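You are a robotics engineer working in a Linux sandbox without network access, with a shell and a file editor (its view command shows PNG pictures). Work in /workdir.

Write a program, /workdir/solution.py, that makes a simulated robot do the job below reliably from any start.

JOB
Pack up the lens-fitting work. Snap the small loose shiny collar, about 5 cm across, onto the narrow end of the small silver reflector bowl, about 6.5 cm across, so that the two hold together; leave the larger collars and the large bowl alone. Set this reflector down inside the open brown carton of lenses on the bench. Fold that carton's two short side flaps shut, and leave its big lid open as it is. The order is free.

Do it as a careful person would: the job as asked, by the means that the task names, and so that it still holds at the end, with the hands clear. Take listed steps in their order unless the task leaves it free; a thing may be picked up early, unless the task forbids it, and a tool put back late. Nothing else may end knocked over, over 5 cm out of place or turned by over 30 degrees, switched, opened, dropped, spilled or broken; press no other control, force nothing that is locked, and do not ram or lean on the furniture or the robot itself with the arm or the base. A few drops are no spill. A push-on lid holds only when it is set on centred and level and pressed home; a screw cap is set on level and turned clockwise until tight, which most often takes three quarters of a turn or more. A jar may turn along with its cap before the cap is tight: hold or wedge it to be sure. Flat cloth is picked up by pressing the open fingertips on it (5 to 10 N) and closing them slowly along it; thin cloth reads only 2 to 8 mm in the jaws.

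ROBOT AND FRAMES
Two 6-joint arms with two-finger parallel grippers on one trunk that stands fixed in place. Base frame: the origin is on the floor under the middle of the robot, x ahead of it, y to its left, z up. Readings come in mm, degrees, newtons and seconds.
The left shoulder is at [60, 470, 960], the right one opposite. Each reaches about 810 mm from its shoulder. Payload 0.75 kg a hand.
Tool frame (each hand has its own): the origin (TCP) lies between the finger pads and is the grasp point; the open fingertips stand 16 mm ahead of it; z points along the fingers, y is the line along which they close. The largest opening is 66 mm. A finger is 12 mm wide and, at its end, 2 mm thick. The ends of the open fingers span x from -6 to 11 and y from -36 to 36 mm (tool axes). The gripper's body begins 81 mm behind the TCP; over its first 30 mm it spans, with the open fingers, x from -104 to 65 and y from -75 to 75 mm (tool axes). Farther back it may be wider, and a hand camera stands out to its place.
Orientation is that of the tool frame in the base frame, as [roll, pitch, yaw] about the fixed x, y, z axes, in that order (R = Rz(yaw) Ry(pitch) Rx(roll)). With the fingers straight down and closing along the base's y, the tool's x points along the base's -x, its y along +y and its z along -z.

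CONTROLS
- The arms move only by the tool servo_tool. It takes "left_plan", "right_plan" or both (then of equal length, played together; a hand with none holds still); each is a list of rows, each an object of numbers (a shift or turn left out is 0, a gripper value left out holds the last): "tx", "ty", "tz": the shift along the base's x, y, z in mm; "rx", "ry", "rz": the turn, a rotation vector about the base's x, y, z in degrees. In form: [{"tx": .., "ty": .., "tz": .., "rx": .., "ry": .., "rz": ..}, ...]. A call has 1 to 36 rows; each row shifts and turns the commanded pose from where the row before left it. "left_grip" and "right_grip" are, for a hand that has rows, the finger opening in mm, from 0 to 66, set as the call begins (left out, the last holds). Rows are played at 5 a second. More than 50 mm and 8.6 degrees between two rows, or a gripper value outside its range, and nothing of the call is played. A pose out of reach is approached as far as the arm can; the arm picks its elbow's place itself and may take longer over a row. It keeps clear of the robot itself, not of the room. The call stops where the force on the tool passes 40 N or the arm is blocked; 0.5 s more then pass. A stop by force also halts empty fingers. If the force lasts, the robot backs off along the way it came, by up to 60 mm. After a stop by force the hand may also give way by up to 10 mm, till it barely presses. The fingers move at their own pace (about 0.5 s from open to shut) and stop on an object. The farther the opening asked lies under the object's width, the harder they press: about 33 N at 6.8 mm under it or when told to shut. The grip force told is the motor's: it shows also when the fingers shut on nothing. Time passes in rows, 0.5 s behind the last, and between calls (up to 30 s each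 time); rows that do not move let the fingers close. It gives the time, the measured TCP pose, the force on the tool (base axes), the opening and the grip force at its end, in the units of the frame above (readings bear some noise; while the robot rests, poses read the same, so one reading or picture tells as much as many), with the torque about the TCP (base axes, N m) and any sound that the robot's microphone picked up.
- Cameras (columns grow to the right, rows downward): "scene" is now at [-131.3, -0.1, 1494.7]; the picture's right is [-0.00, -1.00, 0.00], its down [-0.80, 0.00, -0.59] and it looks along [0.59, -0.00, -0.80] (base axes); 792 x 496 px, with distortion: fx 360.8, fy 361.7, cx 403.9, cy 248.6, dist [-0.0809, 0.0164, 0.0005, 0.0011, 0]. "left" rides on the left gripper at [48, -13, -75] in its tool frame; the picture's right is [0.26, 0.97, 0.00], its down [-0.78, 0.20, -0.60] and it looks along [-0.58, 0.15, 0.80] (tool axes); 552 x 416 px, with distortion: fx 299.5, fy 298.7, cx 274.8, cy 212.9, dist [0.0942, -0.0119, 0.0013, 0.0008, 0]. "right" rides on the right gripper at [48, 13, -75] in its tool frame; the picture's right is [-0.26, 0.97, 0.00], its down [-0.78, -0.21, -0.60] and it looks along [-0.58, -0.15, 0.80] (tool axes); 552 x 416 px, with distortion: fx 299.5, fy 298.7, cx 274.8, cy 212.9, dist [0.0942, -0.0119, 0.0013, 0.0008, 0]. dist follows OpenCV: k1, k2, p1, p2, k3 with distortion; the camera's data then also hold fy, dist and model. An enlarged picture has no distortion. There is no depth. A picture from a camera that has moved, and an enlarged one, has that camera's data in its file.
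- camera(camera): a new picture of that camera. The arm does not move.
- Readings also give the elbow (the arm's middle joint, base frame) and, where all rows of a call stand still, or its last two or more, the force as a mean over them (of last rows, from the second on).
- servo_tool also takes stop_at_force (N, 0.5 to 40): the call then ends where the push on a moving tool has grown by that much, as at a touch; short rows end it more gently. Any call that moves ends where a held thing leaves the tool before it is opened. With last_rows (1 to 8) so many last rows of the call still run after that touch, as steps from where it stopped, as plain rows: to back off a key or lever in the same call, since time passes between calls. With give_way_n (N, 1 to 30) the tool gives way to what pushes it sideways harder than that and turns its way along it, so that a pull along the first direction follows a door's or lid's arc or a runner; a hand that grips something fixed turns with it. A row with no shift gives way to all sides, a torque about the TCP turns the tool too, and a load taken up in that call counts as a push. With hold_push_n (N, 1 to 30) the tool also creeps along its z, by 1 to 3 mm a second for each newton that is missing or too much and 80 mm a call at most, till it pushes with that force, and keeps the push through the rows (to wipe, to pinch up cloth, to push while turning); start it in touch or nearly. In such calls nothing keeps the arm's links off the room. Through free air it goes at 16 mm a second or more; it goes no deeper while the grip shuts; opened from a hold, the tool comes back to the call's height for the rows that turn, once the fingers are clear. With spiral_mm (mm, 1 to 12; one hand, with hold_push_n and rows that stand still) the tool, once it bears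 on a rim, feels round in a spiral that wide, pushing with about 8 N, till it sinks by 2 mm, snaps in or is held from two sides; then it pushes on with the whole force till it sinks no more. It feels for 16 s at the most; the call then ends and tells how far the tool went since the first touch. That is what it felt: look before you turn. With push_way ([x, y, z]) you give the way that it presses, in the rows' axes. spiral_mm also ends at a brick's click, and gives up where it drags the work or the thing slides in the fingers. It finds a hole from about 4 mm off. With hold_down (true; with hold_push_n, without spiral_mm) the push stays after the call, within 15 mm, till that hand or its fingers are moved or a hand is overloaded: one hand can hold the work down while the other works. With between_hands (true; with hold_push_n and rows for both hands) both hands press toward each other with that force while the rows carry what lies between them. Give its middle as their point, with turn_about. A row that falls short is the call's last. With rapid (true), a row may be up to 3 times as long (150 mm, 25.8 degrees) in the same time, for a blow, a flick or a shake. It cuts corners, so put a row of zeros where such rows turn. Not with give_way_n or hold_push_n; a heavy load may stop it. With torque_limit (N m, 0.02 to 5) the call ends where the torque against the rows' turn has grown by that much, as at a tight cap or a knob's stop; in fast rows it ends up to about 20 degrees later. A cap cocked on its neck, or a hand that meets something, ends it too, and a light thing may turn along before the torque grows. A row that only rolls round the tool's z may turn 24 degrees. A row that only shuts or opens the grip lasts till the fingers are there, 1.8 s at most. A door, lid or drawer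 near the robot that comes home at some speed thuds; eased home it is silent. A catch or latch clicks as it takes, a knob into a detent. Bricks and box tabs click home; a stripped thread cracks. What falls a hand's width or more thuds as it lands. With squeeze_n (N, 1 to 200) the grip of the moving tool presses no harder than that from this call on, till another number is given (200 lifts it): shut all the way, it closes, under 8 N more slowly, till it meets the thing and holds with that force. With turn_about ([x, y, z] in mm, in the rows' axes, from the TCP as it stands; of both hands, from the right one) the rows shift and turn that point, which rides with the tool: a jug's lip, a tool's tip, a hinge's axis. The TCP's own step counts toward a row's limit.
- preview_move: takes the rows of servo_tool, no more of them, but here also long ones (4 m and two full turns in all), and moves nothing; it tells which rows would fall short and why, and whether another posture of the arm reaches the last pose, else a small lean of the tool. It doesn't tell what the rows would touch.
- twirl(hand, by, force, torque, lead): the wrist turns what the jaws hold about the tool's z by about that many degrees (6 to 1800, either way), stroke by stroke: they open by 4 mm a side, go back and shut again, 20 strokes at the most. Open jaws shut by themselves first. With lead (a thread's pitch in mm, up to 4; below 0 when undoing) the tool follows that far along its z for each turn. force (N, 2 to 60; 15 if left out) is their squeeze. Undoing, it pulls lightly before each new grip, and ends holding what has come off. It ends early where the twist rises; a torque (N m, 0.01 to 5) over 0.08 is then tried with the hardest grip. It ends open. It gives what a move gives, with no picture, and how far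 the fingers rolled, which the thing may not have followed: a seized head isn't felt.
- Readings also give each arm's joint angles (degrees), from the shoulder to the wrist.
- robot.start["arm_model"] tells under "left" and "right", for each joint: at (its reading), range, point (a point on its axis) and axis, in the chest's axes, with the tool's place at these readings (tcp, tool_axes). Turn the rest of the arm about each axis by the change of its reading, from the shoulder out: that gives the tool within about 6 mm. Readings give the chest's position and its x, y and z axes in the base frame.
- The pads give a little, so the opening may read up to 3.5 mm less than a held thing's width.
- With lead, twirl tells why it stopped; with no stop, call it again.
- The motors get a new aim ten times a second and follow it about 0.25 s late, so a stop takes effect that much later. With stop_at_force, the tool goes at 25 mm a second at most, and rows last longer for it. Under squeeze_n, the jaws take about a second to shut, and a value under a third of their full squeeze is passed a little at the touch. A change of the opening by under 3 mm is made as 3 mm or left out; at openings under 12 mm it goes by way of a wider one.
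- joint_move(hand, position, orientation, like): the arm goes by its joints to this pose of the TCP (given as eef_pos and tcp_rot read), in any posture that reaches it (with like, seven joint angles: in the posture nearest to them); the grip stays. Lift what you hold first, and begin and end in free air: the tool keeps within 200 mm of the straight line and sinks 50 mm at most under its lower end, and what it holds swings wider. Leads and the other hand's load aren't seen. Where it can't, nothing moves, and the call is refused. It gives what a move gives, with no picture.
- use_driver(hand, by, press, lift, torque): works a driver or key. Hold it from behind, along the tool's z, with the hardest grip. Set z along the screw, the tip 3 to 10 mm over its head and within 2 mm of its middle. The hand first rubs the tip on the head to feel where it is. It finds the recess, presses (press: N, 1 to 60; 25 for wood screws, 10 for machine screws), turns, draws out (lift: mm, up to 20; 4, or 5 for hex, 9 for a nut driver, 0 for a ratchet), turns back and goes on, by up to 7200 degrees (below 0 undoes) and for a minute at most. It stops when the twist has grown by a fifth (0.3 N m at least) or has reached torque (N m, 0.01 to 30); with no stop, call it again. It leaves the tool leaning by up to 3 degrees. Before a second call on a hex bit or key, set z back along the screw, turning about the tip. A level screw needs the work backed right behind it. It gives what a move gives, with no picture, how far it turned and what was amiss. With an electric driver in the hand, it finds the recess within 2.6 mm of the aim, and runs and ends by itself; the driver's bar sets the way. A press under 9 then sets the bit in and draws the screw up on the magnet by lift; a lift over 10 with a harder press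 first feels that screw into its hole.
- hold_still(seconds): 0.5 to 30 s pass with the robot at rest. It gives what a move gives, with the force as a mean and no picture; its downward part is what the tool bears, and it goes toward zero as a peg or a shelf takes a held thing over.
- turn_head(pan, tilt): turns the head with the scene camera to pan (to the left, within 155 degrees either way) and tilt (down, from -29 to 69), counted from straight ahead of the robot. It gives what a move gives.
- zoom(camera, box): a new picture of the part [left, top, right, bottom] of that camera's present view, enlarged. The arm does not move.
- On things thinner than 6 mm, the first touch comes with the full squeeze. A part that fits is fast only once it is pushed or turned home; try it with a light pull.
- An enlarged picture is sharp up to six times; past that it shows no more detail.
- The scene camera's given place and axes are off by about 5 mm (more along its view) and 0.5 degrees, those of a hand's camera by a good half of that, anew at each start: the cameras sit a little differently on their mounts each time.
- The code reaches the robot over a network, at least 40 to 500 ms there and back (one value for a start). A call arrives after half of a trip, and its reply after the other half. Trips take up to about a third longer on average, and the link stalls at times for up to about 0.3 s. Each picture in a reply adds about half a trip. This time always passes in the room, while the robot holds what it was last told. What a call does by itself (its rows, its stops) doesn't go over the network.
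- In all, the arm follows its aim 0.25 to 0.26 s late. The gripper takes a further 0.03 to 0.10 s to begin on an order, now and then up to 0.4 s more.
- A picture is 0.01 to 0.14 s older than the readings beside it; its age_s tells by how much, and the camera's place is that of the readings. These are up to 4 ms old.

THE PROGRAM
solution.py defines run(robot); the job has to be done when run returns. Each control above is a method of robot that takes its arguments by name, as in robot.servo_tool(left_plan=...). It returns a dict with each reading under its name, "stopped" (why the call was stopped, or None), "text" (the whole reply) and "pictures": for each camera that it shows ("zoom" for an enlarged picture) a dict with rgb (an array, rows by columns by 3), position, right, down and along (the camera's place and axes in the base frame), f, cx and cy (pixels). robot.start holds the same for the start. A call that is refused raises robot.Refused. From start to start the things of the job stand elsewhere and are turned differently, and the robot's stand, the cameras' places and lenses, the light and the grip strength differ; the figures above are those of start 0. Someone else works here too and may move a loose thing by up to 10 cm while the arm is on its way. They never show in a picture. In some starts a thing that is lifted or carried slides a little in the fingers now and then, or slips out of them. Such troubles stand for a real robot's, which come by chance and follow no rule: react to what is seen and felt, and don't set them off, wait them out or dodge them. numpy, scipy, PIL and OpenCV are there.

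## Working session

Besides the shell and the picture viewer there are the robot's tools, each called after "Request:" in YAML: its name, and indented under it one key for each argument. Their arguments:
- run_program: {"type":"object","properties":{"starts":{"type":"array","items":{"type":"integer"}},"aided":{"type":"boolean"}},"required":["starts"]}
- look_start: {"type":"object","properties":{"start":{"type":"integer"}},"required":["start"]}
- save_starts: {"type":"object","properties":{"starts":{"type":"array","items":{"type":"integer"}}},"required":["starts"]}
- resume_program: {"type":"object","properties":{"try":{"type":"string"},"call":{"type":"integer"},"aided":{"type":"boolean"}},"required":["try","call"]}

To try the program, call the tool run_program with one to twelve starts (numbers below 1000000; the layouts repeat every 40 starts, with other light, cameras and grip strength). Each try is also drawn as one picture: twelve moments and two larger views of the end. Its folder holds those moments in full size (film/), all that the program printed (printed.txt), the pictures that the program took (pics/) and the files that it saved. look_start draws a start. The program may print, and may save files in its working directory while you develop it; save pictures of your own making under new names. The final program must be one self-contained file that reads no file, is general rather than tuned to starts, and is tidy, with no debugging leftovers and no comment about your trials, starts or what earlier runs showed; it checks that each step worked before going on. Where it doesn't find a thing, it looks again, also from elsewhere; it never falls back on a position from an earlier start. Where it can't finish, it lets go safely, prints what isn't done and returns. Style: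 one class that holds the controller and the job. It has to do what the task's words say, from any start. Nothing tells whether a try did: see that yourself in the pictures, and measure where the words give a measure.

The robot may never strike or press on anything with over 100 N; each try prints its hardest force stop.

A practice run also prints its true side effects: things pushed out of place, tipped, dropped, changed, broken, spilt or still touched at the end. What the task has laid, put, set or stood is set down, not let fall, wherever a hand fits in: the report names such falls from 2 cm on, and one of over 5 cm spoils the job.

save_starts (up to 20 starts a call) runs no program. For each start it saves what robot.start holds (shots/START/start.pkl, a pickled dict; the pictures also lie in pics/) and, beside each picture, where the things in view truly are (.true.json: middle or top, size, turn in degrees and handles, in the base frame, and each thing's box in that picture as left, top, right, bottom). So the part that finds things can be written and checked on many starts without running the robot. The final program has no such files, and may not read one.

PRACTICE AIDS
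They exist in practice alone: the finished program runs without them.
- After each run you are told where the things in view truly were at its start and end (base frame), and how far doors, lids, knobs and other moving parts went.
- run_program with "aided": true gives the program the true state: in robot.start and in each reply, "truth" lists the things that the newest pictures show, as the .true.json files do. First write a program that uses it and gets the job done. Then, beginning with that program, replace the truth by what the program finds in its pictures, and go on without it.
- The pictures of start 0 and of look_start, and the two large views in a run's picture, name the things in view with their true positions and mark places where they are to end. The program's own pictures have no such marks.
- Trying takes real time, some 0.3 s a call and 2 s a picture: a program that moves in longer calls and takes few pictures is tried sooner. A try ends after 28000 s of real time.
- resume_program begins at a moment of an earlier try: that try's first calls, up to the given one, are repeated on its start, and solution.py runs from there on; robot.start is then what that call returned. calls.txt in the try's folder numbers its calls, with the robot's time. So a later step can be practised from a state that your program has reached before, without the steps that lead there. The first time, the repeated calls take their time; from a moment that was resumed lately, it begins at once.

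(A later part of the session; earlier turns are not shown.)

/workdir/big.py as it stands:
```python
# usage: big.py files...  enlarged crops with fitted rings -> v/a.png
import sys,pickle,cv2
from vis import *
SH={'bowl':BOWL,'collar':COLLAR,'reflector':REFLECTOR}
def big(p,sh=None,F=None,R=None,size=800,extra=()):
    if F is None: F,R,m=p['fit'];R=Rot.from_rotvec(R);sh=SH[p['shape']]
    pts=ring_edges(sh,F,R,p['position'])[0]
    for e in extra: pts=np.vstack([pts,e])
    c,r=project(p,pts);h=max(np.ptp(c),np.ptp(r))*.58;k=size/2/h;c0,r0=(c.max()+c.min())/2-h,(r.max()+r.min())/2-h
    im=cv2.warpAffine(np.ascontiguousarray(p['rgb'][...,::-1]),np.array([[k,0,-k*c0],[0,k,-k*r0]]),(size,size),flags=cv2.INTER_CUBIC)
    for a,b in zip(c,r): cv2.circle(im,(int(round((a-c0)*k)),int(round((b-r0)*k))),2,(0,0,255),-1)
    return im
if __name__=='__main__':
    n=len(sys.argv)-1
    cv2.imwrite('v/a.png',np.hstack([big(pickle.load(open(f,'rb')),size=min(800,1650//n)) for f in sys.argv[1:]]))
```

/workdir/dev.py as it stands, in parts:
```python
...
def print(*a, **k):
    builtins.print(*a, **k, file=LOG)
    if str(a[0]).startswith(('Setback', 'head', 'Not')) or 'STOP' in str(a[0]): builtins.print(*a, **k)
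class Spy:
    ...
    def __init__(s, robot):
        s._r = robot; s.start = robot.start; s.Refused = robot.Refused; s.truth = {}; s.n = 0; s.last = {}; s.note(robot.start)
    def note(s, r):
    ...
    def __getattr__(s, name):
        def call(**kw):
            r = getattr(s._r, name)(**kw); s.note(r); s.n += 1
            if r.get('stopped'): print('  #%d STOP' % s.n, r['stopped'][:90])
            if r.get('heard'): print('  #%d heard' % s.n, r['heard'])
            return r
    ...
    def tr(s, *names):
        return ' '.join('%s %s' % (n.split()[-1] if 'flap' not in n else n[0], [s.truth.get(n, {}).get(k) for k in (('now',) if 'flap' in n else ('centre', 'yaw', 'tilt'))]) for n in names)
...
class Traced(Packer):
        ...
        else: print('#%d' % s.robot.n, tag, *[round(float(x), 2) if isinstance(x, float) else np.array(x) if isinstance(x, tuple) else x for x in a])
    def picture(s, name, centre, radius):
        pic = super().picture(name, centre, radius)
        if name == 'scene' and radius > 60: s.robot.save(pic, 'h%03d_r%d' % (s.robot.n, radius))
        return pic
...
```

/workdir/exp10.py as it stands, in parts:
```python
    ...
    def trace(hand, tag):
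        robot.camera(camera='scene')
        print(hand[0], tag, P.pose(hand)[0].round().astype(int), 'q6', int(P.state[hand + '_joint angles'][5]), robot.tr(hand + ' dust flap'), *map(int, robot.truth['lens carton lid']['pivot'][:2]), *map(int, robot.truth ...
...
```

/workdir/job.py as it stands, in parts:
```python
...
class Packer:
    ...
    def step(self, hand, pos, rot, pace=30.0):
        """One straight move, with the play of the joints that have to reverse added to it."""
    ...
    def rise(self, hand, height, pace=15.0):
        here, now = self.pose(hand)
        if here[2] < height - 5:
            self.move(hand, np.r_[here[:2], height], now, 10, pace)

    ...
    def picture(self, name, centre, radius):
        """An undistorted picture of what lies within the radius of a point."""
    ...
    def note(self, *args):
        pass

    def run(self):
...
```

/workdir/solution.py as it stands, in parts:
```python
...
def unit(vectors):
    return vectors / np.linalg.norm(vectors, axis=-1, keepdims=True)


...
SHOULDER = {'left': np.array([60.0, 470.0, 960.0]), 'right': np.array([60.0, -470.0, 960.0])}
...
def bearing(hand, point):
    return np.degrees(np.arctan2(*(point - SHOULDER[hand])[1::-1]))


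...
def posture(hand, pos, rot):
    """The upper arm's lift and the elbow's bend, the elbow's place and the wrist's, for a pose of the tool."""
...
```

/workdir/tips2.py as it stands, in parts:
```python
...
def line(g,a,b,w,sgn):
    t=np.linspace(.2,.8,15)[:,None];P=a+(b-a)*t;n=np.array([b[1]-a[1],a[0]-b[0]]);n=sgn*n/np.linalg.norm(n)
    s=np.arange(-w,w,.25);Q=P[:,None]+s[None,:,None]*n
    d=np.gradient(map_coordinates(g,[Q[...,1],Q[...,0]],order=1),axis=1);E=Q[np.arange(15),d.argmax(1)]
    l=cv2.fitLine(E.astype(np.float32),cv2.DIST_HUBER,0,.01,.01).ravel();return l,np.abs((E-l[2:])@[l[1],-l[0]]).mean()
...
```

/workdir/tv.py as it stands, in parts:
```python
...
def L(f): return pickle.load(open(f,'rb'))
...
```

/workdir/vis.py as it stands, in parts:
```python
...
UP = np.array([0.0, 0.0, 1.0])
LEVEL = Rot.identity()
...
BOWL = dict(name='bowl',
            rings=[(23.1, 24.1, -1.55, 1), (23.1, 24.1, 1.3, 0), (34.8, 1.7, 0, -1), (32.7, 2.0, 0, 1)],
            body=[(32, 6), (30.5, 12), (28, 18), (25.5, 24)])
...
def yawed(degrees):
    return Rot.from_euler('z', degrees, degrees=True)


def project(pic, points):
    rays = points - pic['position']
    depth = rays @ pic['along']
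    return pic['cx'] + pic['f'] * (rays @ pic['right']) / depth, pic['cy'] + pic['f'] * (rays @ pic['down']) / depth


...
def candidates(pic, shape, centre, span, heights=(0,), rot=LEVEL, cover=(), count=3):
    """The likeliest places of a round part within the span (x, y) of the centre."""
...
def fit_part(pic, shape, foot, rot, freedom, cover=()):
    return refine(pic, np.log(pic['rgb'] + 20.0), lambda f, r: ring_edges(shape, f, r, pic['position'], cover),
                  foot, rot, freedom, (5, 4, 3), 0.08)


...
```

View /workdir/v/b.png

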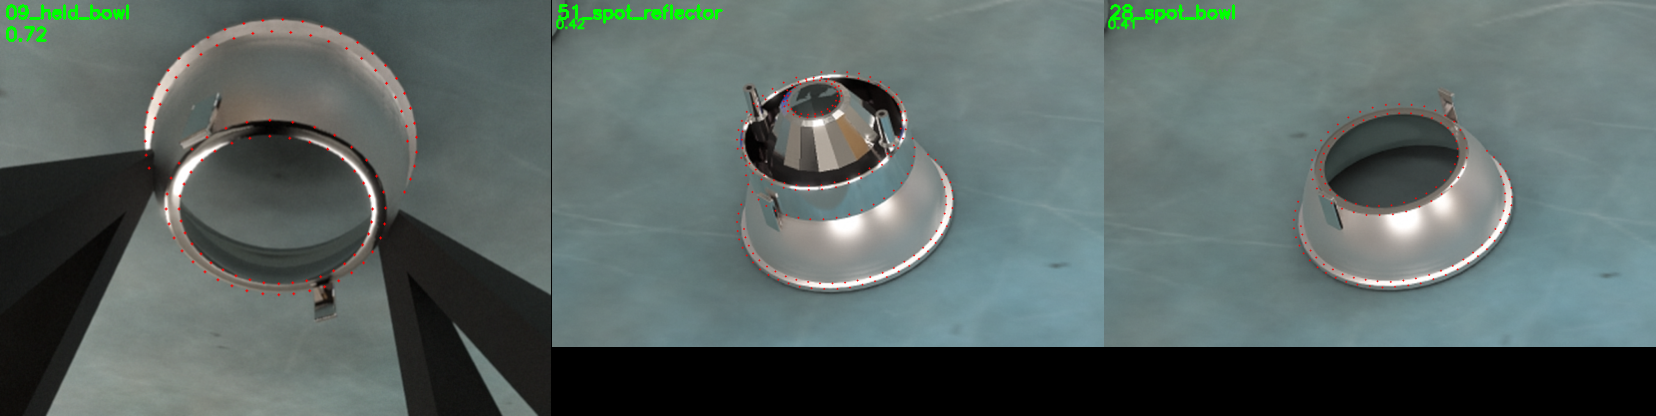

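```bash
cd /workdir
python3 - <<'EOF'
d=open('dev.py').read()
d=d.replace("r = getattr(s._r, name)(**kw); s.note(r); s.n += 1","r = getattr(s._r, name)(**kw); s.note(r); s.n += 1\n            if name == 'servo_tool': s.trace.append((s.n, kw, s.last, r['text'] if r.get('stopped') else '', s.goal)); s.goal = None")
d=d.replace("s.last = {}; s.note(robot.start)","s.last = {}; s.note(robot.start); s.trace = [(0, {}, s.last, '', None)]; s.goal = None")
d=d.replace("    def picture(s, name","    def step(s, hand, pos, rot, pace=30.0):\n        s.robot.goal = (pos - s.shift[hand], (s.skew[hand].inv() * rot).as_rotvec())\n        return super().step(hand, pos, rot, pace)\n    def picture(s, name")
d=d.replace("    P.run()\n","    try: P.run()\n    finally: pickle.dump(robot.trace, open('trace.pkl', 'wb'))\n")
open('dev.py','w').write(d)
EOF
cat vis.py job.py dev.py > solution.py; python3 -c "import solution"; cat > t5.py <<'EOF'
from tv import *
from big import big,SH
for f in ['runs/019_start27/28_spot_bowl.pkl','runs/019_start27/51_spot_reflector.pkl']+glob.glob('runs/019_start33/0[45]_spot*')+glob.glob('runs/019_start2/0[45]_spot*')+glob.glob('runs/018_start0/0[45]_spot*')+glob.glob('runs/019_start16/0[45]_spot*'):
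    p=L(f);F,R,m=p['fit'];sh=SH[p['shape']]
    o=[fit_part(p,sh,F,LEVEL,fr) for fr in((40,40,40,.01,.01,.01),(40,40,40,3,3,.01))]
    print(f[9:],'%.2f'%m,*['| %s %s %.2f'%(a-F,b.as_rotvec(degrees=True)[:2],c) for a,b,c in o],p['f'])
p=L('runs/015_start0/h047_r50.pkl');im=p['rgb'][...,::-1];F=fit_part(p,BOWL,candidates(p,BOWL,np.array([622,202,760.]),(20,20))[0],LEVEL,(40,40,40,.01,.01,.01))[0]
out=[]
for sg in(1,-1):
    rr,zz=np.meshgrid(np.arange(22,35,.025),np.arange(36,15,-.03));P=F+sg*rr[...,None]*yawed(97).apply([1,0,0])+zz[...,None]*UP
    c,r=project(p,P);o=cv2.remap(np.ascontiguousarray(im),c.astype('f4'),r.astype('f4'),cv2.INTER_CUBIC)
    for z in range(16,36,2): y=int((36-z)/.03);cv2.line(o,(0,y),(15,y),(0,0,255));cv2.putText(o,str(z),(18,y+4),0,.4,(0,0,255))
    for q in range(23,35): x=int((q-22)/.025);cv2.line(o,(x,0),(x,15),(0,0,255));cv2.putText(o,str(q),(x-8,28),0,.4,(0,0,255))
    out.append(o)
cv2.imwrite('v/a.png',np.hstack(out))
EOF
python3 t5.py
```

```text
start27/28_spot_bowl.pkl 0.41 | [ 12.1   5.9 -13.3] [ 0. -0.] 0.75 | [ 13.6   6.7 -14.8] [ 0.4 -0.6] 0.75 4554.0
start27/51_spot_reflector.pkl 0.42 | [ 12.8   6.4 -14.3] [0. 0.] 0.70 | [ 12.1   6.1 -13.5] [0. 0.] 0.69 4484.4
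start33/04_spot_bowl.pkl 0.59 | [ 5.3  1.8 -5.5] [-0. -0.] 0.72 | [ 7.5  2.5 -7.2] [ 0.2 -1.2] 0.78 4423.2
start33/05_spot_collar.pkl 0.52 | [ 7.2  2.  -9.5] [-0. -0.] 0.60 | [  8.    2.  -11.3] [-0.7  1.3] 0.65 4460.8
start2/04_spot_bowl.pkl 0.76 | [-0.5 -0.1  0.6] [-0. -0.] 0.77 | [ 0.7  0.1 -0.6] [-0.2 -0.5] 0.79 4966.2
start2/05_spot_collar.pkl 0.67 | [ 0.1  0.  -0.1] [-0. -0.] 0.69 | [ 0.  -0.2  0.1] [-0.4 -0.4] 0.69 4491.6
start0/04_spot_bowl.pkl 0.65 | [ 3.3  0.8 -3.3] [-0. -0.] 0.71 | [ 5.6  1.4 -5.2] [ 0. -1.] 0.75 4442.0
start0/05_spot_collar.pkl 0.61 | [ 4.8  2.  -6.2] [-0. -0.] 0.65 | [ 6.5  2.7 -9.2] [-0.8  1.4] 0.71 4423.2
start16/04_spot_bowl.pkl 0.49 | [ 7.4  4.8 -8.8] [ 0. -0.] 0.75 | [ 8.3  5.3 -9.8] [ 0.2 -0.1] 0.76 4416.7
start16/05_spot_collar.pkl 0.54 | [ 6.3  3.3 -8.5] [-0. -0.] 0.68 | [  8.2   4.5 -12.5] [-1.   2.1] 0.70 4472.2
```

View /workdir/v/a.png

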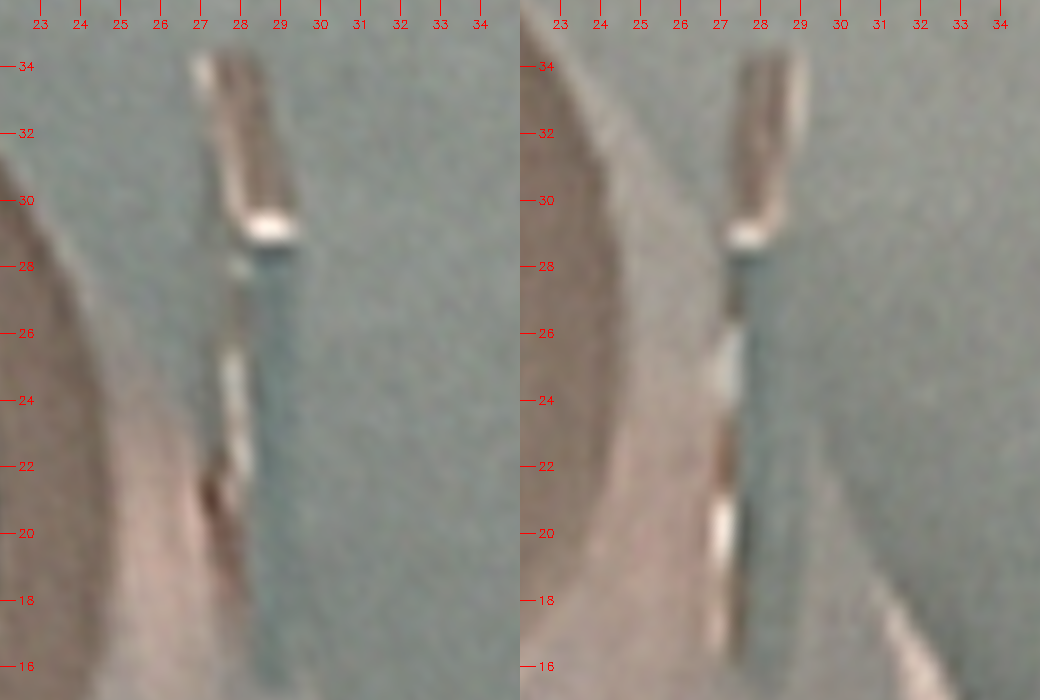

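Request:
run_program:
  starts: [33]
  aided: true

```text
start 33: the program ran to its end; ended at 440 s after 288 calls; force stops 0; side effects: none; picture: runs/020_start33/film.png
truly, at the start (base frame, mm): reflector bowl middle [609.0, 271.0, 776.0], turned -18.0 degrees; lens carton top [462.0, -168.0, 764.0], turned -90.0 degrees; right dust flap middle [428.0, -355.0, 870.0], turned to 196.1 degrees (shut 0.0, open 190.0); left dust flap middle [495.0, 21.0, 869.0], turned to 193.4 degrees (shut 0.0, open 190.0); lens carton lid middle [330.0, -144.0, 819.0], turned to 232.2 degrees (shut 0.0, open 190.0); lens middle [405.0, -234.0, 790.0], turned -83.0 degrees; lens middle [415.0, -185.0, 787.0], turned -73.0 degrees; lens middle [407.0, -234.0, 787.0], turned -76.0 degrees; lens middle [415.0, -187.0, 784.0], turned -78.0 degrees; lens middle [407.0, -235.0, 784.0], turned -87.0 degrees; lens carton middle [462.0, -168.0, 820.0], turned -100.0 degrees; lens middle [405.0, -234.0, 781.0], turned -23.0 degrees; tissue paper middle [434.0, -150.0, 786.0], its own corners [[410.0, -120.0, 779.0], [407.0, -175.0, 792.0], [457.0, -177.0, 796.0], [460.0, -122.0, 780.0]], 100% lying open; tuck flap middle [263.0, -133.0, 754.0], turned to 38.0 degrees (shut 0.0, open 100.0); tissue paper middle [470.0, -210.0, 793.0], its own corners [[427.0, -194.0, 793.0], [444.0, -248.0, 792.0], [512.0, -226.0, 791.0], [495.0, -172.0, 793.0]], 100% lying open; tissue paper middle [470.0, -260.0, 790.0], its own corners [[425.0, -236.0, 798.0], [431.0, -282.0, 770.0], [515.0, -285.0, 785.0], [509.0, -229.0, 788.0]], 92% lying open
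truly, at the end (base frame, mm): reflector bowl middle [490.0, -190.0, 809.0], turned 180.0 degrees; right dust flap middle [444.0, -269.0, 882.0], turned to -0.0 degrees (shut 0.0, open 190.0); left dust flap middle [482.0, -59.0, 880.0], turned to -0.0 degrees (shut 0.0, open 190.0); right direction switch middle [504.0, -518.0, 1143.0], slid to -0.0 (shut 0.0, open 10.0); electric screwdriver middle [526.0, -505.0, 1085.0], turned -60.0 degrees; right start lever middle [538.0, -526.0, 1057.0], turned to -0.0 degrees (shut 0.0, open 4.0); right torque collar middle [525.0, -505.0, 971.0], turned to 60.0 degrees (shut 0.0, open 200.0); right driver bit middle [524.0, -505.0, 917.0], turned to -0.0 degrees (shut 0.0, open 360.0); tissue paper middle [463.0, -415.0, 762.0], its own corners [[424.0, -396.0, 762.0], [445.0, -455.0, 762.0], [503.0, -433.0, 762.0], [482.0, -375.0, 762.0]], 100% lying open; lens carton lid middle [333.0, -141.0, 818.0], turned to 233.7 degrees (shut 0.0, open 190.0); tissue paper middle [472.0, -281.0, 787.0], its own corners [[431.0, -260.0, 795.0], [433.0, -306.0, 772.0], [513.0, -304.0, 778.0], [510.0, -256.0, 800.0]], 93% lying open; tissue paper middle [468.0, -275.0, 785.0], its own corners [[418.0, -265.0, 792.0], [439.0, -309.0, 766.0], [517.0, -290.0, 788.0], [497.0, -236.0, 789.0]], 93% lying open; tissue paper middle [461.0, -219.0, 793.0], its own corners [[420.0, -201.0, 791.0], [434.0, -255.0, 792.0], [503.0, -235.0, 791.0], [489.0, -182.0, 793.0]], 100% lying open; reflector collar middle [491.0, -189.0, 832.0], turned 134.0 degrees; lens middle [503.0, -247.0, 787.0], turned -8.0 degrees; lens middle [504.0, -248.0, 784.0], turned -19.0 degrees
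truly, parts that move: right dust flap turns from 0 (shut) to 190 (open) degrees: 196.1 at the start, -0 to 197.3 on the way, -0 at the end; left dust flap turns from 0 (shut) to 190 (open) degrees: 193.4 at the start, 0 to 193.4 on the way, -0 at the end; lens carton lid turns from 0 (shut) to 190 (open) degrees: 232.2 at the start, 232.2 to 233.7 on the way, 233.7 at the end; tuck flap turns from 0 (shut) to 100 (open) degrees: 38 at the start, 38 to 38 on the way, 38 at the end; right direction switch slides from 0 (shut) to 10 (open) mm: -0 at the start, -0 to -0 on the way, -0 at the end; right torque collar turns from 0 (shut) to 200 (open) degrees: 60 at the start, 60 to 60 on the way, 60 at the end; right driver bit turns from 0 (shut) to 360 (open) degrees: -0 at the start, -0 to -0 on the way, -0 at the end; right start lever turns from 0 (shut) to 4 (open) degrees: -0 at the start, -0 to -0 on the way, -0 at the end
  #89 STOP stopped in row 1 (left hand): the held thing left the tool; the commanded pose is now the 
Setback: the bowl slipped out of the left hand
head [ 2.2 -2.9  0. ] flaps {1: 4.0, -1: 0.0} skew [array([ 0.8, -0.1, -0. ]), array([2.5, 0. , 0. ])] {'left': array([ 0. ,  0. , -0.6]), 'right': array([0.7, 5. , 5.3])}
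```

```bash
cd /workdir && cat > tr.py <<'EOF'
# usage: tr.py run from to   -> servo calls
import pickle,sys,numpy as np
from scipy.spatial.transform import Rotation as Rot
np.set_printoptions(precision=1,suppress=True,linewidth=200)
T=pickle.load(open('runs/%s/trace.pkl'%sys.argv[1],'rb'));a,b=int(sys.argv[2]),int(sys.argv[3])
for n,kw,r,txt,goal in T:
    if a<=n<=b and kw:
        h='left' if 'left_plan' in kw else 'right';pl=kw[h+'_plan'];s=np.array([[x.get(k,0) for k in('tx','ty','tz','rx','ry','rz')] for x in pl]).sum(0)
        p=np.array(r[h+'_eef_pos']);R=Rot.from_euler('xyz',r[h+'_tcp_rot'],degrees=True)
        print(n,h[0],'cmd',s[:3],'at',p,'' if goal is None else 'miss %s %.1f'%(goal[0]-p,np.degrees((R.inv()*Rot.from_rotvec(goal[1])).magnitude())),'op',r[h+'_opening'],'F',np.array(r[h+'_contact_force']).round(),txt[:400])
EOF
python3 tr.py 020_start33 76 92; grep -n -B7 -A12 '#89' runs/020_start33/log.txt | grep -v 'carton\|clips' | cut -c1-130 | head -16; cat armfit.py | head -30
```

```text
77 l cmd [  2.9  -2.8 -18.9] at [605.3 273.8 816.3] miss [ 2.2 -1.2  1.9] 0.7 op 65.5 F [-21.   8.   2.] 
78 l cmd [ 4.3 -2.  11.1] at [607.7 272.5 816.9] miss [-0.2  0.1  1.3] 0.2 op 65.5 F [-15.   5.  -3.] 
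80 l cmd [ -1.7   0.4 -20.6] at [608.4 271.5 807.4] miss [ 0.2  0.5 -0.6] 0.3 op 65.5 F [-17.   7.   4.] 
81 l cmd [  2.7  -0.2 -15.3] at [609.3 271.4 790.8] miss [ 1.8 -0.1  1.3] 0.2 op 65.5 F [-18.   8.   4.] 
82 l cmd [ 1.8 -0.1  1.3] at [611.9 270.4 792. ] miss [-0.8  0.9  0.1] 0.2 op 65.5 F [-24.  10.   2.] 
83 l cmd [0. 0. 0.] at [612.7 270.2 792.3]  op 55.4 F [-18.   6.   2.] 
84 l cmd [ 6.6 -2.4 39.7] at [614.5 269.9 805.4] miss [-1.8  0.3  6.9] 0.3 op 55.4 F [-2.  2. -9.] 
86 l cmd [ 2.7 -1.  34.7] at [619.4 268.  841. ] miss [-4.9  1.9 -4.2] 0.4 op 55.4 F [ 4. -1. -8.] 
87 l cmd [-95.8  53.2  -4.2] at [526.9 320.2 849.2] miss [ -3.3   1.  -12.4] 1.2 op 55.4 F [18. -7. -4.] 
88 l cmd [ -4.6   1.5 -18.1] at [526.1 320.9 847. ] miss [ -2.5   0.3 -10.2] 1.3 op 55.4 F [-3.  1.  3.] 
89 l cmd [-1.3 -0.  -9.3] at [525.2 321.6 842.8] miss [-1.6 -0.4 -6. ] 0.8 op 31.3 F [ 7. -2.  1.] clock: 142.5
left_eef_pos: [525.2, 321.6, 842.8]
left_tcp_rot: [-179.7, 10.3, 163.8]
left_contact_force: [7.1, -2.1, 1.0]
left_torque: [0.06, 0.43, 0.01]
left_opening: 31.3
left_finger_force: 0.0
left_joint angles: [17.7, 28.6, 0.0, 92.6, 0.0, 48.5, 1.4]
left_elbow: [246.9, 410.0, 1195.1]
right_eef_pos: [235.6, -420.5, 1084.2]
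right_tcp_rot: [179.5, 1.0, 179.8]
right_contact_force: [0.4, -0.6, 0.3
90 l cmd [0. 0. 0.] at [524.2 321.8 842.8]  op 65.7 F [-7.  2. -1.] 
91 l cmd [  1.6  -0.5 156.2] at [528.5 319.9 985.1] miss [-4.3  1.9 -5.4] 1.2 op 65.7 F [-1.  0. -9.] 
92 l cmd [ 5.1 -1.6 82. ] at [ 534.6  317.7 1083.9] miss [-6.1  2.2 -4.2] 0.6 op 65.7 F [-21.   7. -12.] 
15-#70 bring -15.6 [521.2 322.  760. ]
16-#76 7 look bowl [610.3 271.7 760.5] [-0.1  0.2] 0.75 | bowl [[609.0, 271.0, 776.0], -18.0, 0]
18-#79 8 look bowl [609.7 271.6 759.5] [0.  0.1] 0.80 | bowl [[609.0, 271.0, 776.0], -18.0, 0]
20-#83 width 55.4
21-#85 9 held bowl [612.  270.8 773.6] [0.3 0.1] 0.78 | bowl [[611.0, 270.0, 790.0], -18.0, 0]
22:  #89 STOP stopped in row 1 (left hand): the held thing left the tool; the commanded pose is now the 
23-Setback: the bowl slipped out of the left hand
25-#97 10 spot bowl [524.7 333.7 760. ] [0. 0.] 0.55 | bowl [[526.0, 331.0, 776.0], -42.0, 0]
27-#100 11 spot collar [460.9 161.4 760. ] [-0.  0.] 0.51 | collar [[460.0, 160.0, 774.0], -90.0, 0]
28-#106 12 look bowl [526.4 332.5 760.5] [0.7 0.7] 0.72 | bowl [[526.0, 331.0, 776.0], -42.0, 0]
30-#106 assemble -40.35 [-41.6   0. ]
31-#110 13 look collar [462.7 161.6 759.3] [-0.1 -1.4] 0.68 | collar [[460.0, 160.0, 774.0], -90.0, 0]
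32-#112 14 look collar [460.8 161.5 759.8] [0.3 0. ] 0.64 | collar [[460.0, 160.0, 774.0], -90.0, 0]
33-#120 width 50.8
34-#122 15 held collar [462.6 160.5 774.1] [-0.   0.2] 0.62 | collar [[462.0, 159.0, 788.0], -90.0, 0]
import pickle,sys,numpy as np
from scipy.spatial.transform import Rotation as Rot
np.set_printoptions(precision=2,suppress=True,linewidth=160)
A=[0,1,3,4,5,6]
def jac(m,q):
    R=np.eye(3);t=np.zeros(3);ax=[];pt=[]
    for j in A:
        a=R@np.array(m['axis'][j]);p=R@np.array(m['point'][j])+t
        ax.append(a);pt.append(p)
        Q=Rot.from_rotvec(a*np.radians(q[j]-m['at'][j])).as_matrix()
        R=Q@R;t=Q@(t-p)+p
    tcp=R@np.array(m['tcp'])+t
    return np.array([np.r_[np.cross(a,tcp-p)*np.pi/180,a] for a,p in zip(ax,pt)]).T,tcp
import PIL.Image as I, PIL.ImageDraw as D
im=I.new('RGB',(1500,250*2*len(sys.argv[1:])),'white');dr=D.Draw(im);row=0
for f in sys.argv[1:]:
  M,log=pickle.load(open(f,'rb'))
  for h in('left','right'):
    E=[];T=[];DQ=[];prev=None
    for l in log:
        if l['h']!=h: continue
        r=l['r'];q=np.array(r[h+'_joint angles']);J,tcp=jac(M[h],q)
        e=np.r_[l['cp']-r[h+'_eef_pos'],np.degrees((Rot.from_matrix(l['cr'])*Rot.from_euler('xyz',r[h+'_tcp_rot'],degrees=True).inv()).as_rotvec())]
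        w=np.r_[np.array(r[h+'_contact_force'])/1000*180/np.pi,r[h+'_torque']]
        E.append(np.linalg.solve(J,e));T.append(J.T@w);DQ.append(np.zeros(6) if prev is None else q[A]-prev);prev=q[A]
    E,T,DQ=map(np.array,(E,T,DQ))
    print(f,h,'fk err',tcp+[0,0,960]-r[h+'_eef_pos'])
    for j in range(6):
        k,c=np.polyfit(T[:,j],E[:,j],1);res=E[:,j]-k*T[:,j]-c
        up=DQ[:,j]>1;dn=DQ[:,j]<-1
```

```bash
cd /workdir && python3 - <<'EOF'
import pickle
T=pickle.load(open('runs/020_start33/trace.pkl','rb'))
for n,kw,r,txt,goal in T:
    if txt: print(r['stopped'])
EOF
cat > lag.py <<'EOF'
import pickle,sys,numpy as np,cv2
sys.argv,args=sys.argv[:1],sys.argv[1:]
from solution import posture,Rot,SHOULDER,bearing
np.set_printoptions(precision=2,suppress=True,linewidth=200)
def load(run):
    T=pickle.load(open('runs/%s/trace.pkl'%run,'rb'));rd=lambda r,h:(np.array(r[h+'_eef_pos'],float),Rot.from_euler('xyz',r[h+'_tcp_rot'],degrees=True))
    cmd={h:rd(T[0][2],h) for h in SHOULDER};prev={h:posture(h,*cmd[h])[0] for h in cmd};pc=dict(prev);out=[]
    for n,kw,r,txt,goal in T[1:]:
        h='left' if 'left_plan' in kw else 'right';p,R=cmd[h]
        for x in kw[h+'_plan']:
            p=p+[x.get(k,0) for k in('tx','ty','tz')];R=Rot.from_rotvec([x.get(k,0) for k in('rx','ry','rz')],degrees=True)*R
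        if txt: p,R=rd(r,h)
        cmd[h]=p,R;q,el,w=posture(h,*rd(r,h));qc,_,wc=posture(h,p,R)
        out.append(dict(n=n,h=h,q=np.degrees(q),lag=np.degrees(qc-q),dq=np.degrees(q-prev[h]),dc=np.degrees(qc-pc[h]),ja=r[h+'_joint angles'],span=np.linalg.norm(wc-SHOULDER[h]),yaw=bearing(h,wc)-bearing(h,w),free=goal is not None,reach=np.linalg.norm((rd(r,h)[0]-SHOULDER[h])[:2]),F=r[h+'_contact_force'],rows=len(kw[h+'_plan'])));prev[h]=q;pc[h]=qc
    return out
if __name__=='__main__':
    im=np.full((400*len(args),1600,3),255,'u1')
    for i,run in enumerate(args):
        D=load(run)
        for j in(0,1):
            y0=400*i+100+200*j;k=(30,60)[j]
            for g in(-2,-1,0,1,2): cv2.line(im,(0,int(y0-g*k)),(1600,int(y0-g*k)),(200,200,200) if g else(0,0,0)) if abs(g*k)<100 else 0
            for x,d in enumerate(D):
                c=(0,0,255) if d['dq'][j]>.15 else(255,0,0) if d['dq'][j]<-.15 else(0,160,0)
                X=int(x*1590/len(D))+5;cv2.circle(im,(X,int(y0-d['lag'][j]*k)),int(2+min(abs(d['dq'][j]),6)/2),c,-1 if d['free'] else 1)
                if j==0 and x%10==0: cv2.putText(im,'%d%s'%(d['n'],d['h'][0]),(X,400*i+12),0,.35,(0,0,0))
    cv2.imwrite('v/a.png',im)
EOF
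python3 lag.py 020_start33
```

```text
stopped in row 1 (left hand): the held thing left the tool; the commanded pose is now the measured one
```

View /workdir/v/a.png

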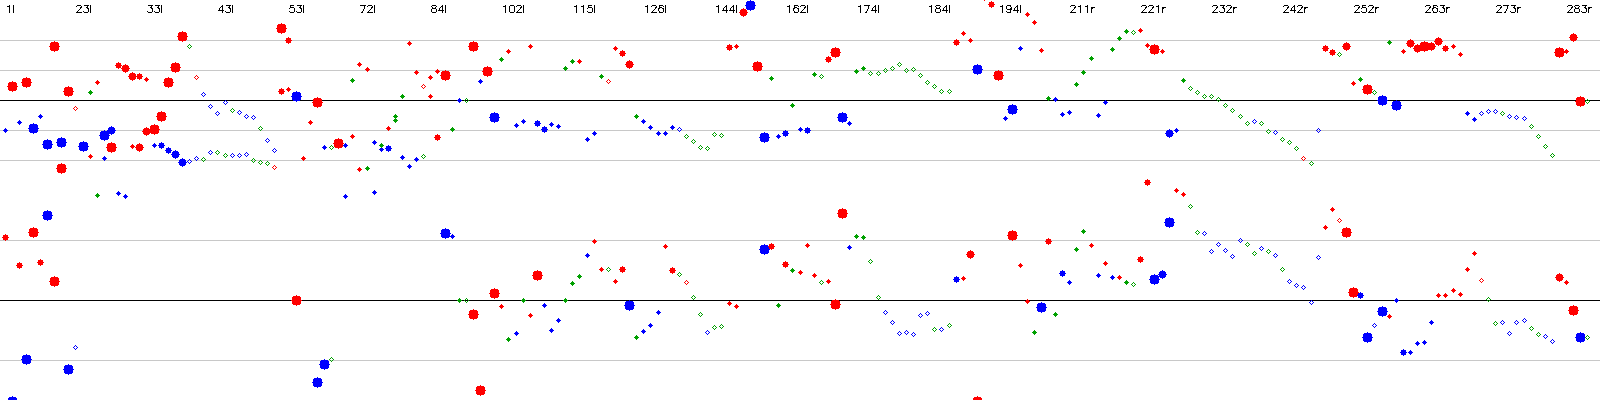

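```bash
cd /workdir && cat > lag2.py <<'EOF'
import sys;runs=sys.argv[1:]
from lag import *
from solution import unit,UP
def torques(h,r):
    p=np.array(r[h+'_eef_pos'],float);R=Rot.from_euler('xyz',r[h+'_tcp_rot'],degrees=True);q,el,w=posture(h,p,R);ax=unit(np.cross(w-SHOULDER[h],UP))
    F=np.array(r[h+'_contact_force']);T=np.array(r[h+'_torque'])
    return -np.array([ax@(np.cross(p-o,F)/1000+T) for o in(SHOULDER[h],el)]+[UP@(np.cross(p-SHOULDER[h],F)/1000+T)])
im=np.full((800,1600,3),255,'u1')
for run in runs:
    D=load(run);T=pickle.load(open('runs/%s/trace.pkl'%run,'rb'))[1:]
    for d,t in zip(D,T): d['tau']=torques(d['h'],t[2]);d['stop']=bool(t[3])
    for h in('left','right'):
      S=[d for d in D if d['h']==h];st=[i for i,d in enumerate(S) if d['stop']]
      if st:
        S=S[st[-1]+1:]
        for j in(0,1,2):
            x=np.array([d['tau'][j] for d in S]);y=np.array([(list(d['lag'])+[d['yaw']])[j] for d in S]);k,c=np.polyfit(x,y,1);print(h,j,'deg/Nm %.3f off %.2f res %.2f'%(k,c,np.std(y-k*x-c)))
    for d in D:
        if not d['free']: continue
        for j in(0,1):
            c=(0,0,255) if d['dq'][j]>.15 else(255,0,0) if d['dq'][j]<-.15 else(0,160,0)
            cv2.circle(im,(int((d['reach']-150)*1.3+800*(d['h']=='right')),int(200+400*j-d['tau'][j]*(30,60)[j])),int(2+min(abs(d['dq'][j]),6)/2),c,-1)
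for j in(0,1):
    for g in range(-6,7):
        y=int(200+400*j-g*(30,60)[j])
        if abs(g*(30,60)[j])<200: cv2.line(im,(0,y),(1600,y),(210,210,210) if g else(0,0,0));cv2.putText(im,str(g),(0,y),0,.4,(0,0,0))
for o in(0,800):
    for g in range(200,751,100): cv2.putText(im,str(g),(int((g-150)*1.3+o),795),0,.4,(0,0,0))
cv2.imwrite('v/a.png',im)
EOF
python3 lag2.py 020_start33
```

```text
left 0 deg/Nm 0.216 off 0.36 res 1.11
left 1 deg/Nm 0.116 off -0.24 res 1.05
left 2 deg/Nm 0.076 off -0.18 res 0.20
```

View /workdir/v/a.png

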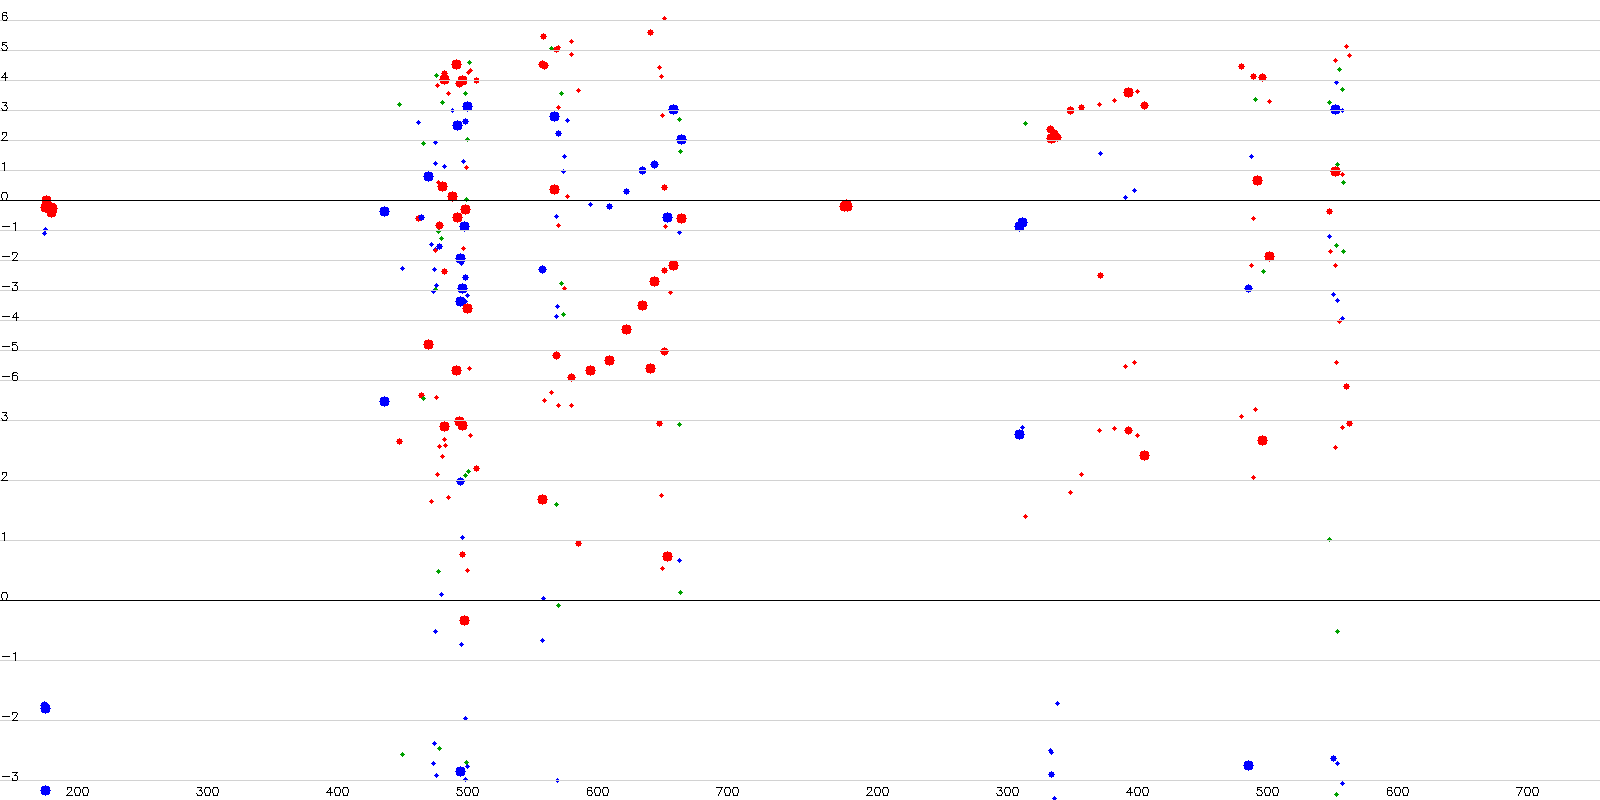

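```bash
cd /workdir && cat >> lag2.py <<'EOF'
for d in D:
    if 101<=d['n']<=148: print(d['n'],'rows',d['rows'],'dc',d['dc'],'dq',d['dq'],'lag',d['lag'],'tau',d['tau'][:2],'' if d['free'] else '*')
EOF
python3 lag2.py 020_start33 | tail -36
```

```text
101 rows 14 dc [-68.54  34.9 ] dq [-67.01  32.84] lag [-0.58  0.1 ] tau [0.77 4.26] 
102 rows 2 dc [1.93 0.88] dq [-0.01  1.1 ] lag [ 1.36 -0.12] tau [4.16 3.37] 
103 rows 2 dc [ 1.26 -0.53] dq [0.99 0.02] lag [ 1.63 -0.67] tau [ 0.59 -3.42] 
104 rows 3 dc [-3.07 -1.34] dq [-0.59 -1.44] lag [-0.85 -0.56] tau [-2.86 -2.93] 
105 rows 2 dc [-0.64  0.62] dq [-0.78  0.06] lag [-0.72 -0.01] tau [1.23 5.18] 
107 rows 4 dc [3.56 1.08] dq [1.06 1.33] lag [ 1.79 -0.25] tau [3.83 2.09] 
108 rows 8 dc [-6.2  8.9] dq [-3.64  8.24] lag [-0.77  0.41] tau [2.6  6.52] 
109 rows 3 dc [-3.08 -1.86] dq [-2.86 -1.36] lag [-0.99 -0.09] tau [-2.58 -1.98] 
111 rows 4 dc [-1.25 -2.15] dq [-1.43 -1.72] lag [-0.81 -0.52] tau [-3.18 -2.77] 
113 rows 3 dc [-1.31 -0.49] dq [-1.22 -0.65] lag [-0.89 -0.35] tau [-3.38 -2.99] 
114 rows 4 dc [1.91 0.28] dq [-0.01 -0.07] lag [ 1.03 -0.  ] tau [ 0.   -3.48] 
115 rows 2 dc [0.23 0.3 ] dq [-0.    0.03] lag [1.27 0.27] tau [3.54 2.08] 
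116 rows 2 dc [0.23 0.13] dq [0.23 0.02] lag [1.28 0.38] tau [ 1.1  -2.71] 
117 rows 7 dc [-3.33 -0.95] dq [-0.72 -1.3 ] lag [-1.33  0.74] tau [-2.12 -0.74] 
118 rows 2 dc [-0.81  1.15] dq [-1.01  0.92] lag [-1.13  0.97] tau [1.29 5.86] 
119 rows 5 dc [1.88 0.22] dq [-0.03  0.67] lag [0.78 0.52] tau [2.   0.49] 
120 rows 7 dc [0. 0.] dq [0.15 0.01] lag [0.63 0.51] tau [0.56 1.15] *
121 rows 4 dc [1.95 1.  ] dq [0.85 1.21] lag [1.73 0.3 ] tau [4.3  2.74] 
123 rows 4 dc [2.97 2.29] dq [3.15 2.09] lag [1.55 0.5 ] tau [3.99 2.19] 
124 rows 10 dc [ 4.79 -9.41] dq [ 5.16 -8.8 ] lag [ 1.18 -0.1 ] tau [-0.85 -5.73] 
125 rows 2 dc [-1.85 -0.54] dq [-0.11 -0.02] lag [-0.57 -0.62] tau [-1.05  0.48] 
126 rows 2 dc [-0.48 -0.42] dq [-0.32 -0.52] lag [-0.72 -0.53] tau [-1.64 -0.53] 
128 rows 5 dc [-1.19 -0.65] dq [-1.   -0.75] lag [-0.91 -0.43] tau [-2.32 -2.39] 
131 rows 3 dc [-0.8  -0.02] dq [-0.61 -0.25] lag [-1.11 -0.21] tau [-3.05 -2.72] 
134 rows 4 dc [-0.8   1.64] dq [-0.78  0.54] lag [-1.13  0.89] tau [1.91 5.83] 
137 rows 4 dc [-0.57  1.69] dq [-0.77  2.09] lag [-0.93  0.49] tau [1.1  5.47] 
139 rows 2 dc [-0.3  -0.08] dq [-0.26 -0.01] lag [-0.97  0.42] tau [-0.14  3.08] *
140 rows 2 dc [-0.36  0.03] dq [-0.12  0.16] lag [-1.21  0.29] tau [-0.13  4.73] *
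141 rows 2 dc [-0.26 -0.16] dq [-0.08  0.09] lag [-1.39  0.04] tau [-3.18  1.59] *
142 rows 2 dc [-0.19 -0.3 ] dq [-0.02 -0.01] lag [-1.57 -0.25] tau [-6.25 -2.35] *
143 rows 3 dc [-0.05 -0.58] dq [ 0.01 -0.28] lag [-1.63 -0.54] tau [-8.93 -5.3 ] *
144 rows 2 dc [0.49 0.09] dq [0.01 0.  ] lag [-1.14 -0.45] tau [-6.85 -5.72] *
145 rows 7 dc [0. 0.] dq [ 0.03 -0.01] lag [-1.17 -0.44] tau [-0.39 -0.66] *
146 rows 9 dc [6.07 2.04] dq [3.14 1.66] lag [ 1.76 -0.06] tau [4.21 2.68] 
147 rows 3 dc [0.92 0.5 ] dq [0.89 0.55] lag [ 1.79 -0.11] tau [3.53 1.71] 
148 rows 7 dc [ 5.46 16.32] dq [ 4.34 18.39] lag [ 2.91 -2.17] tau [3.88 2.98] 
```

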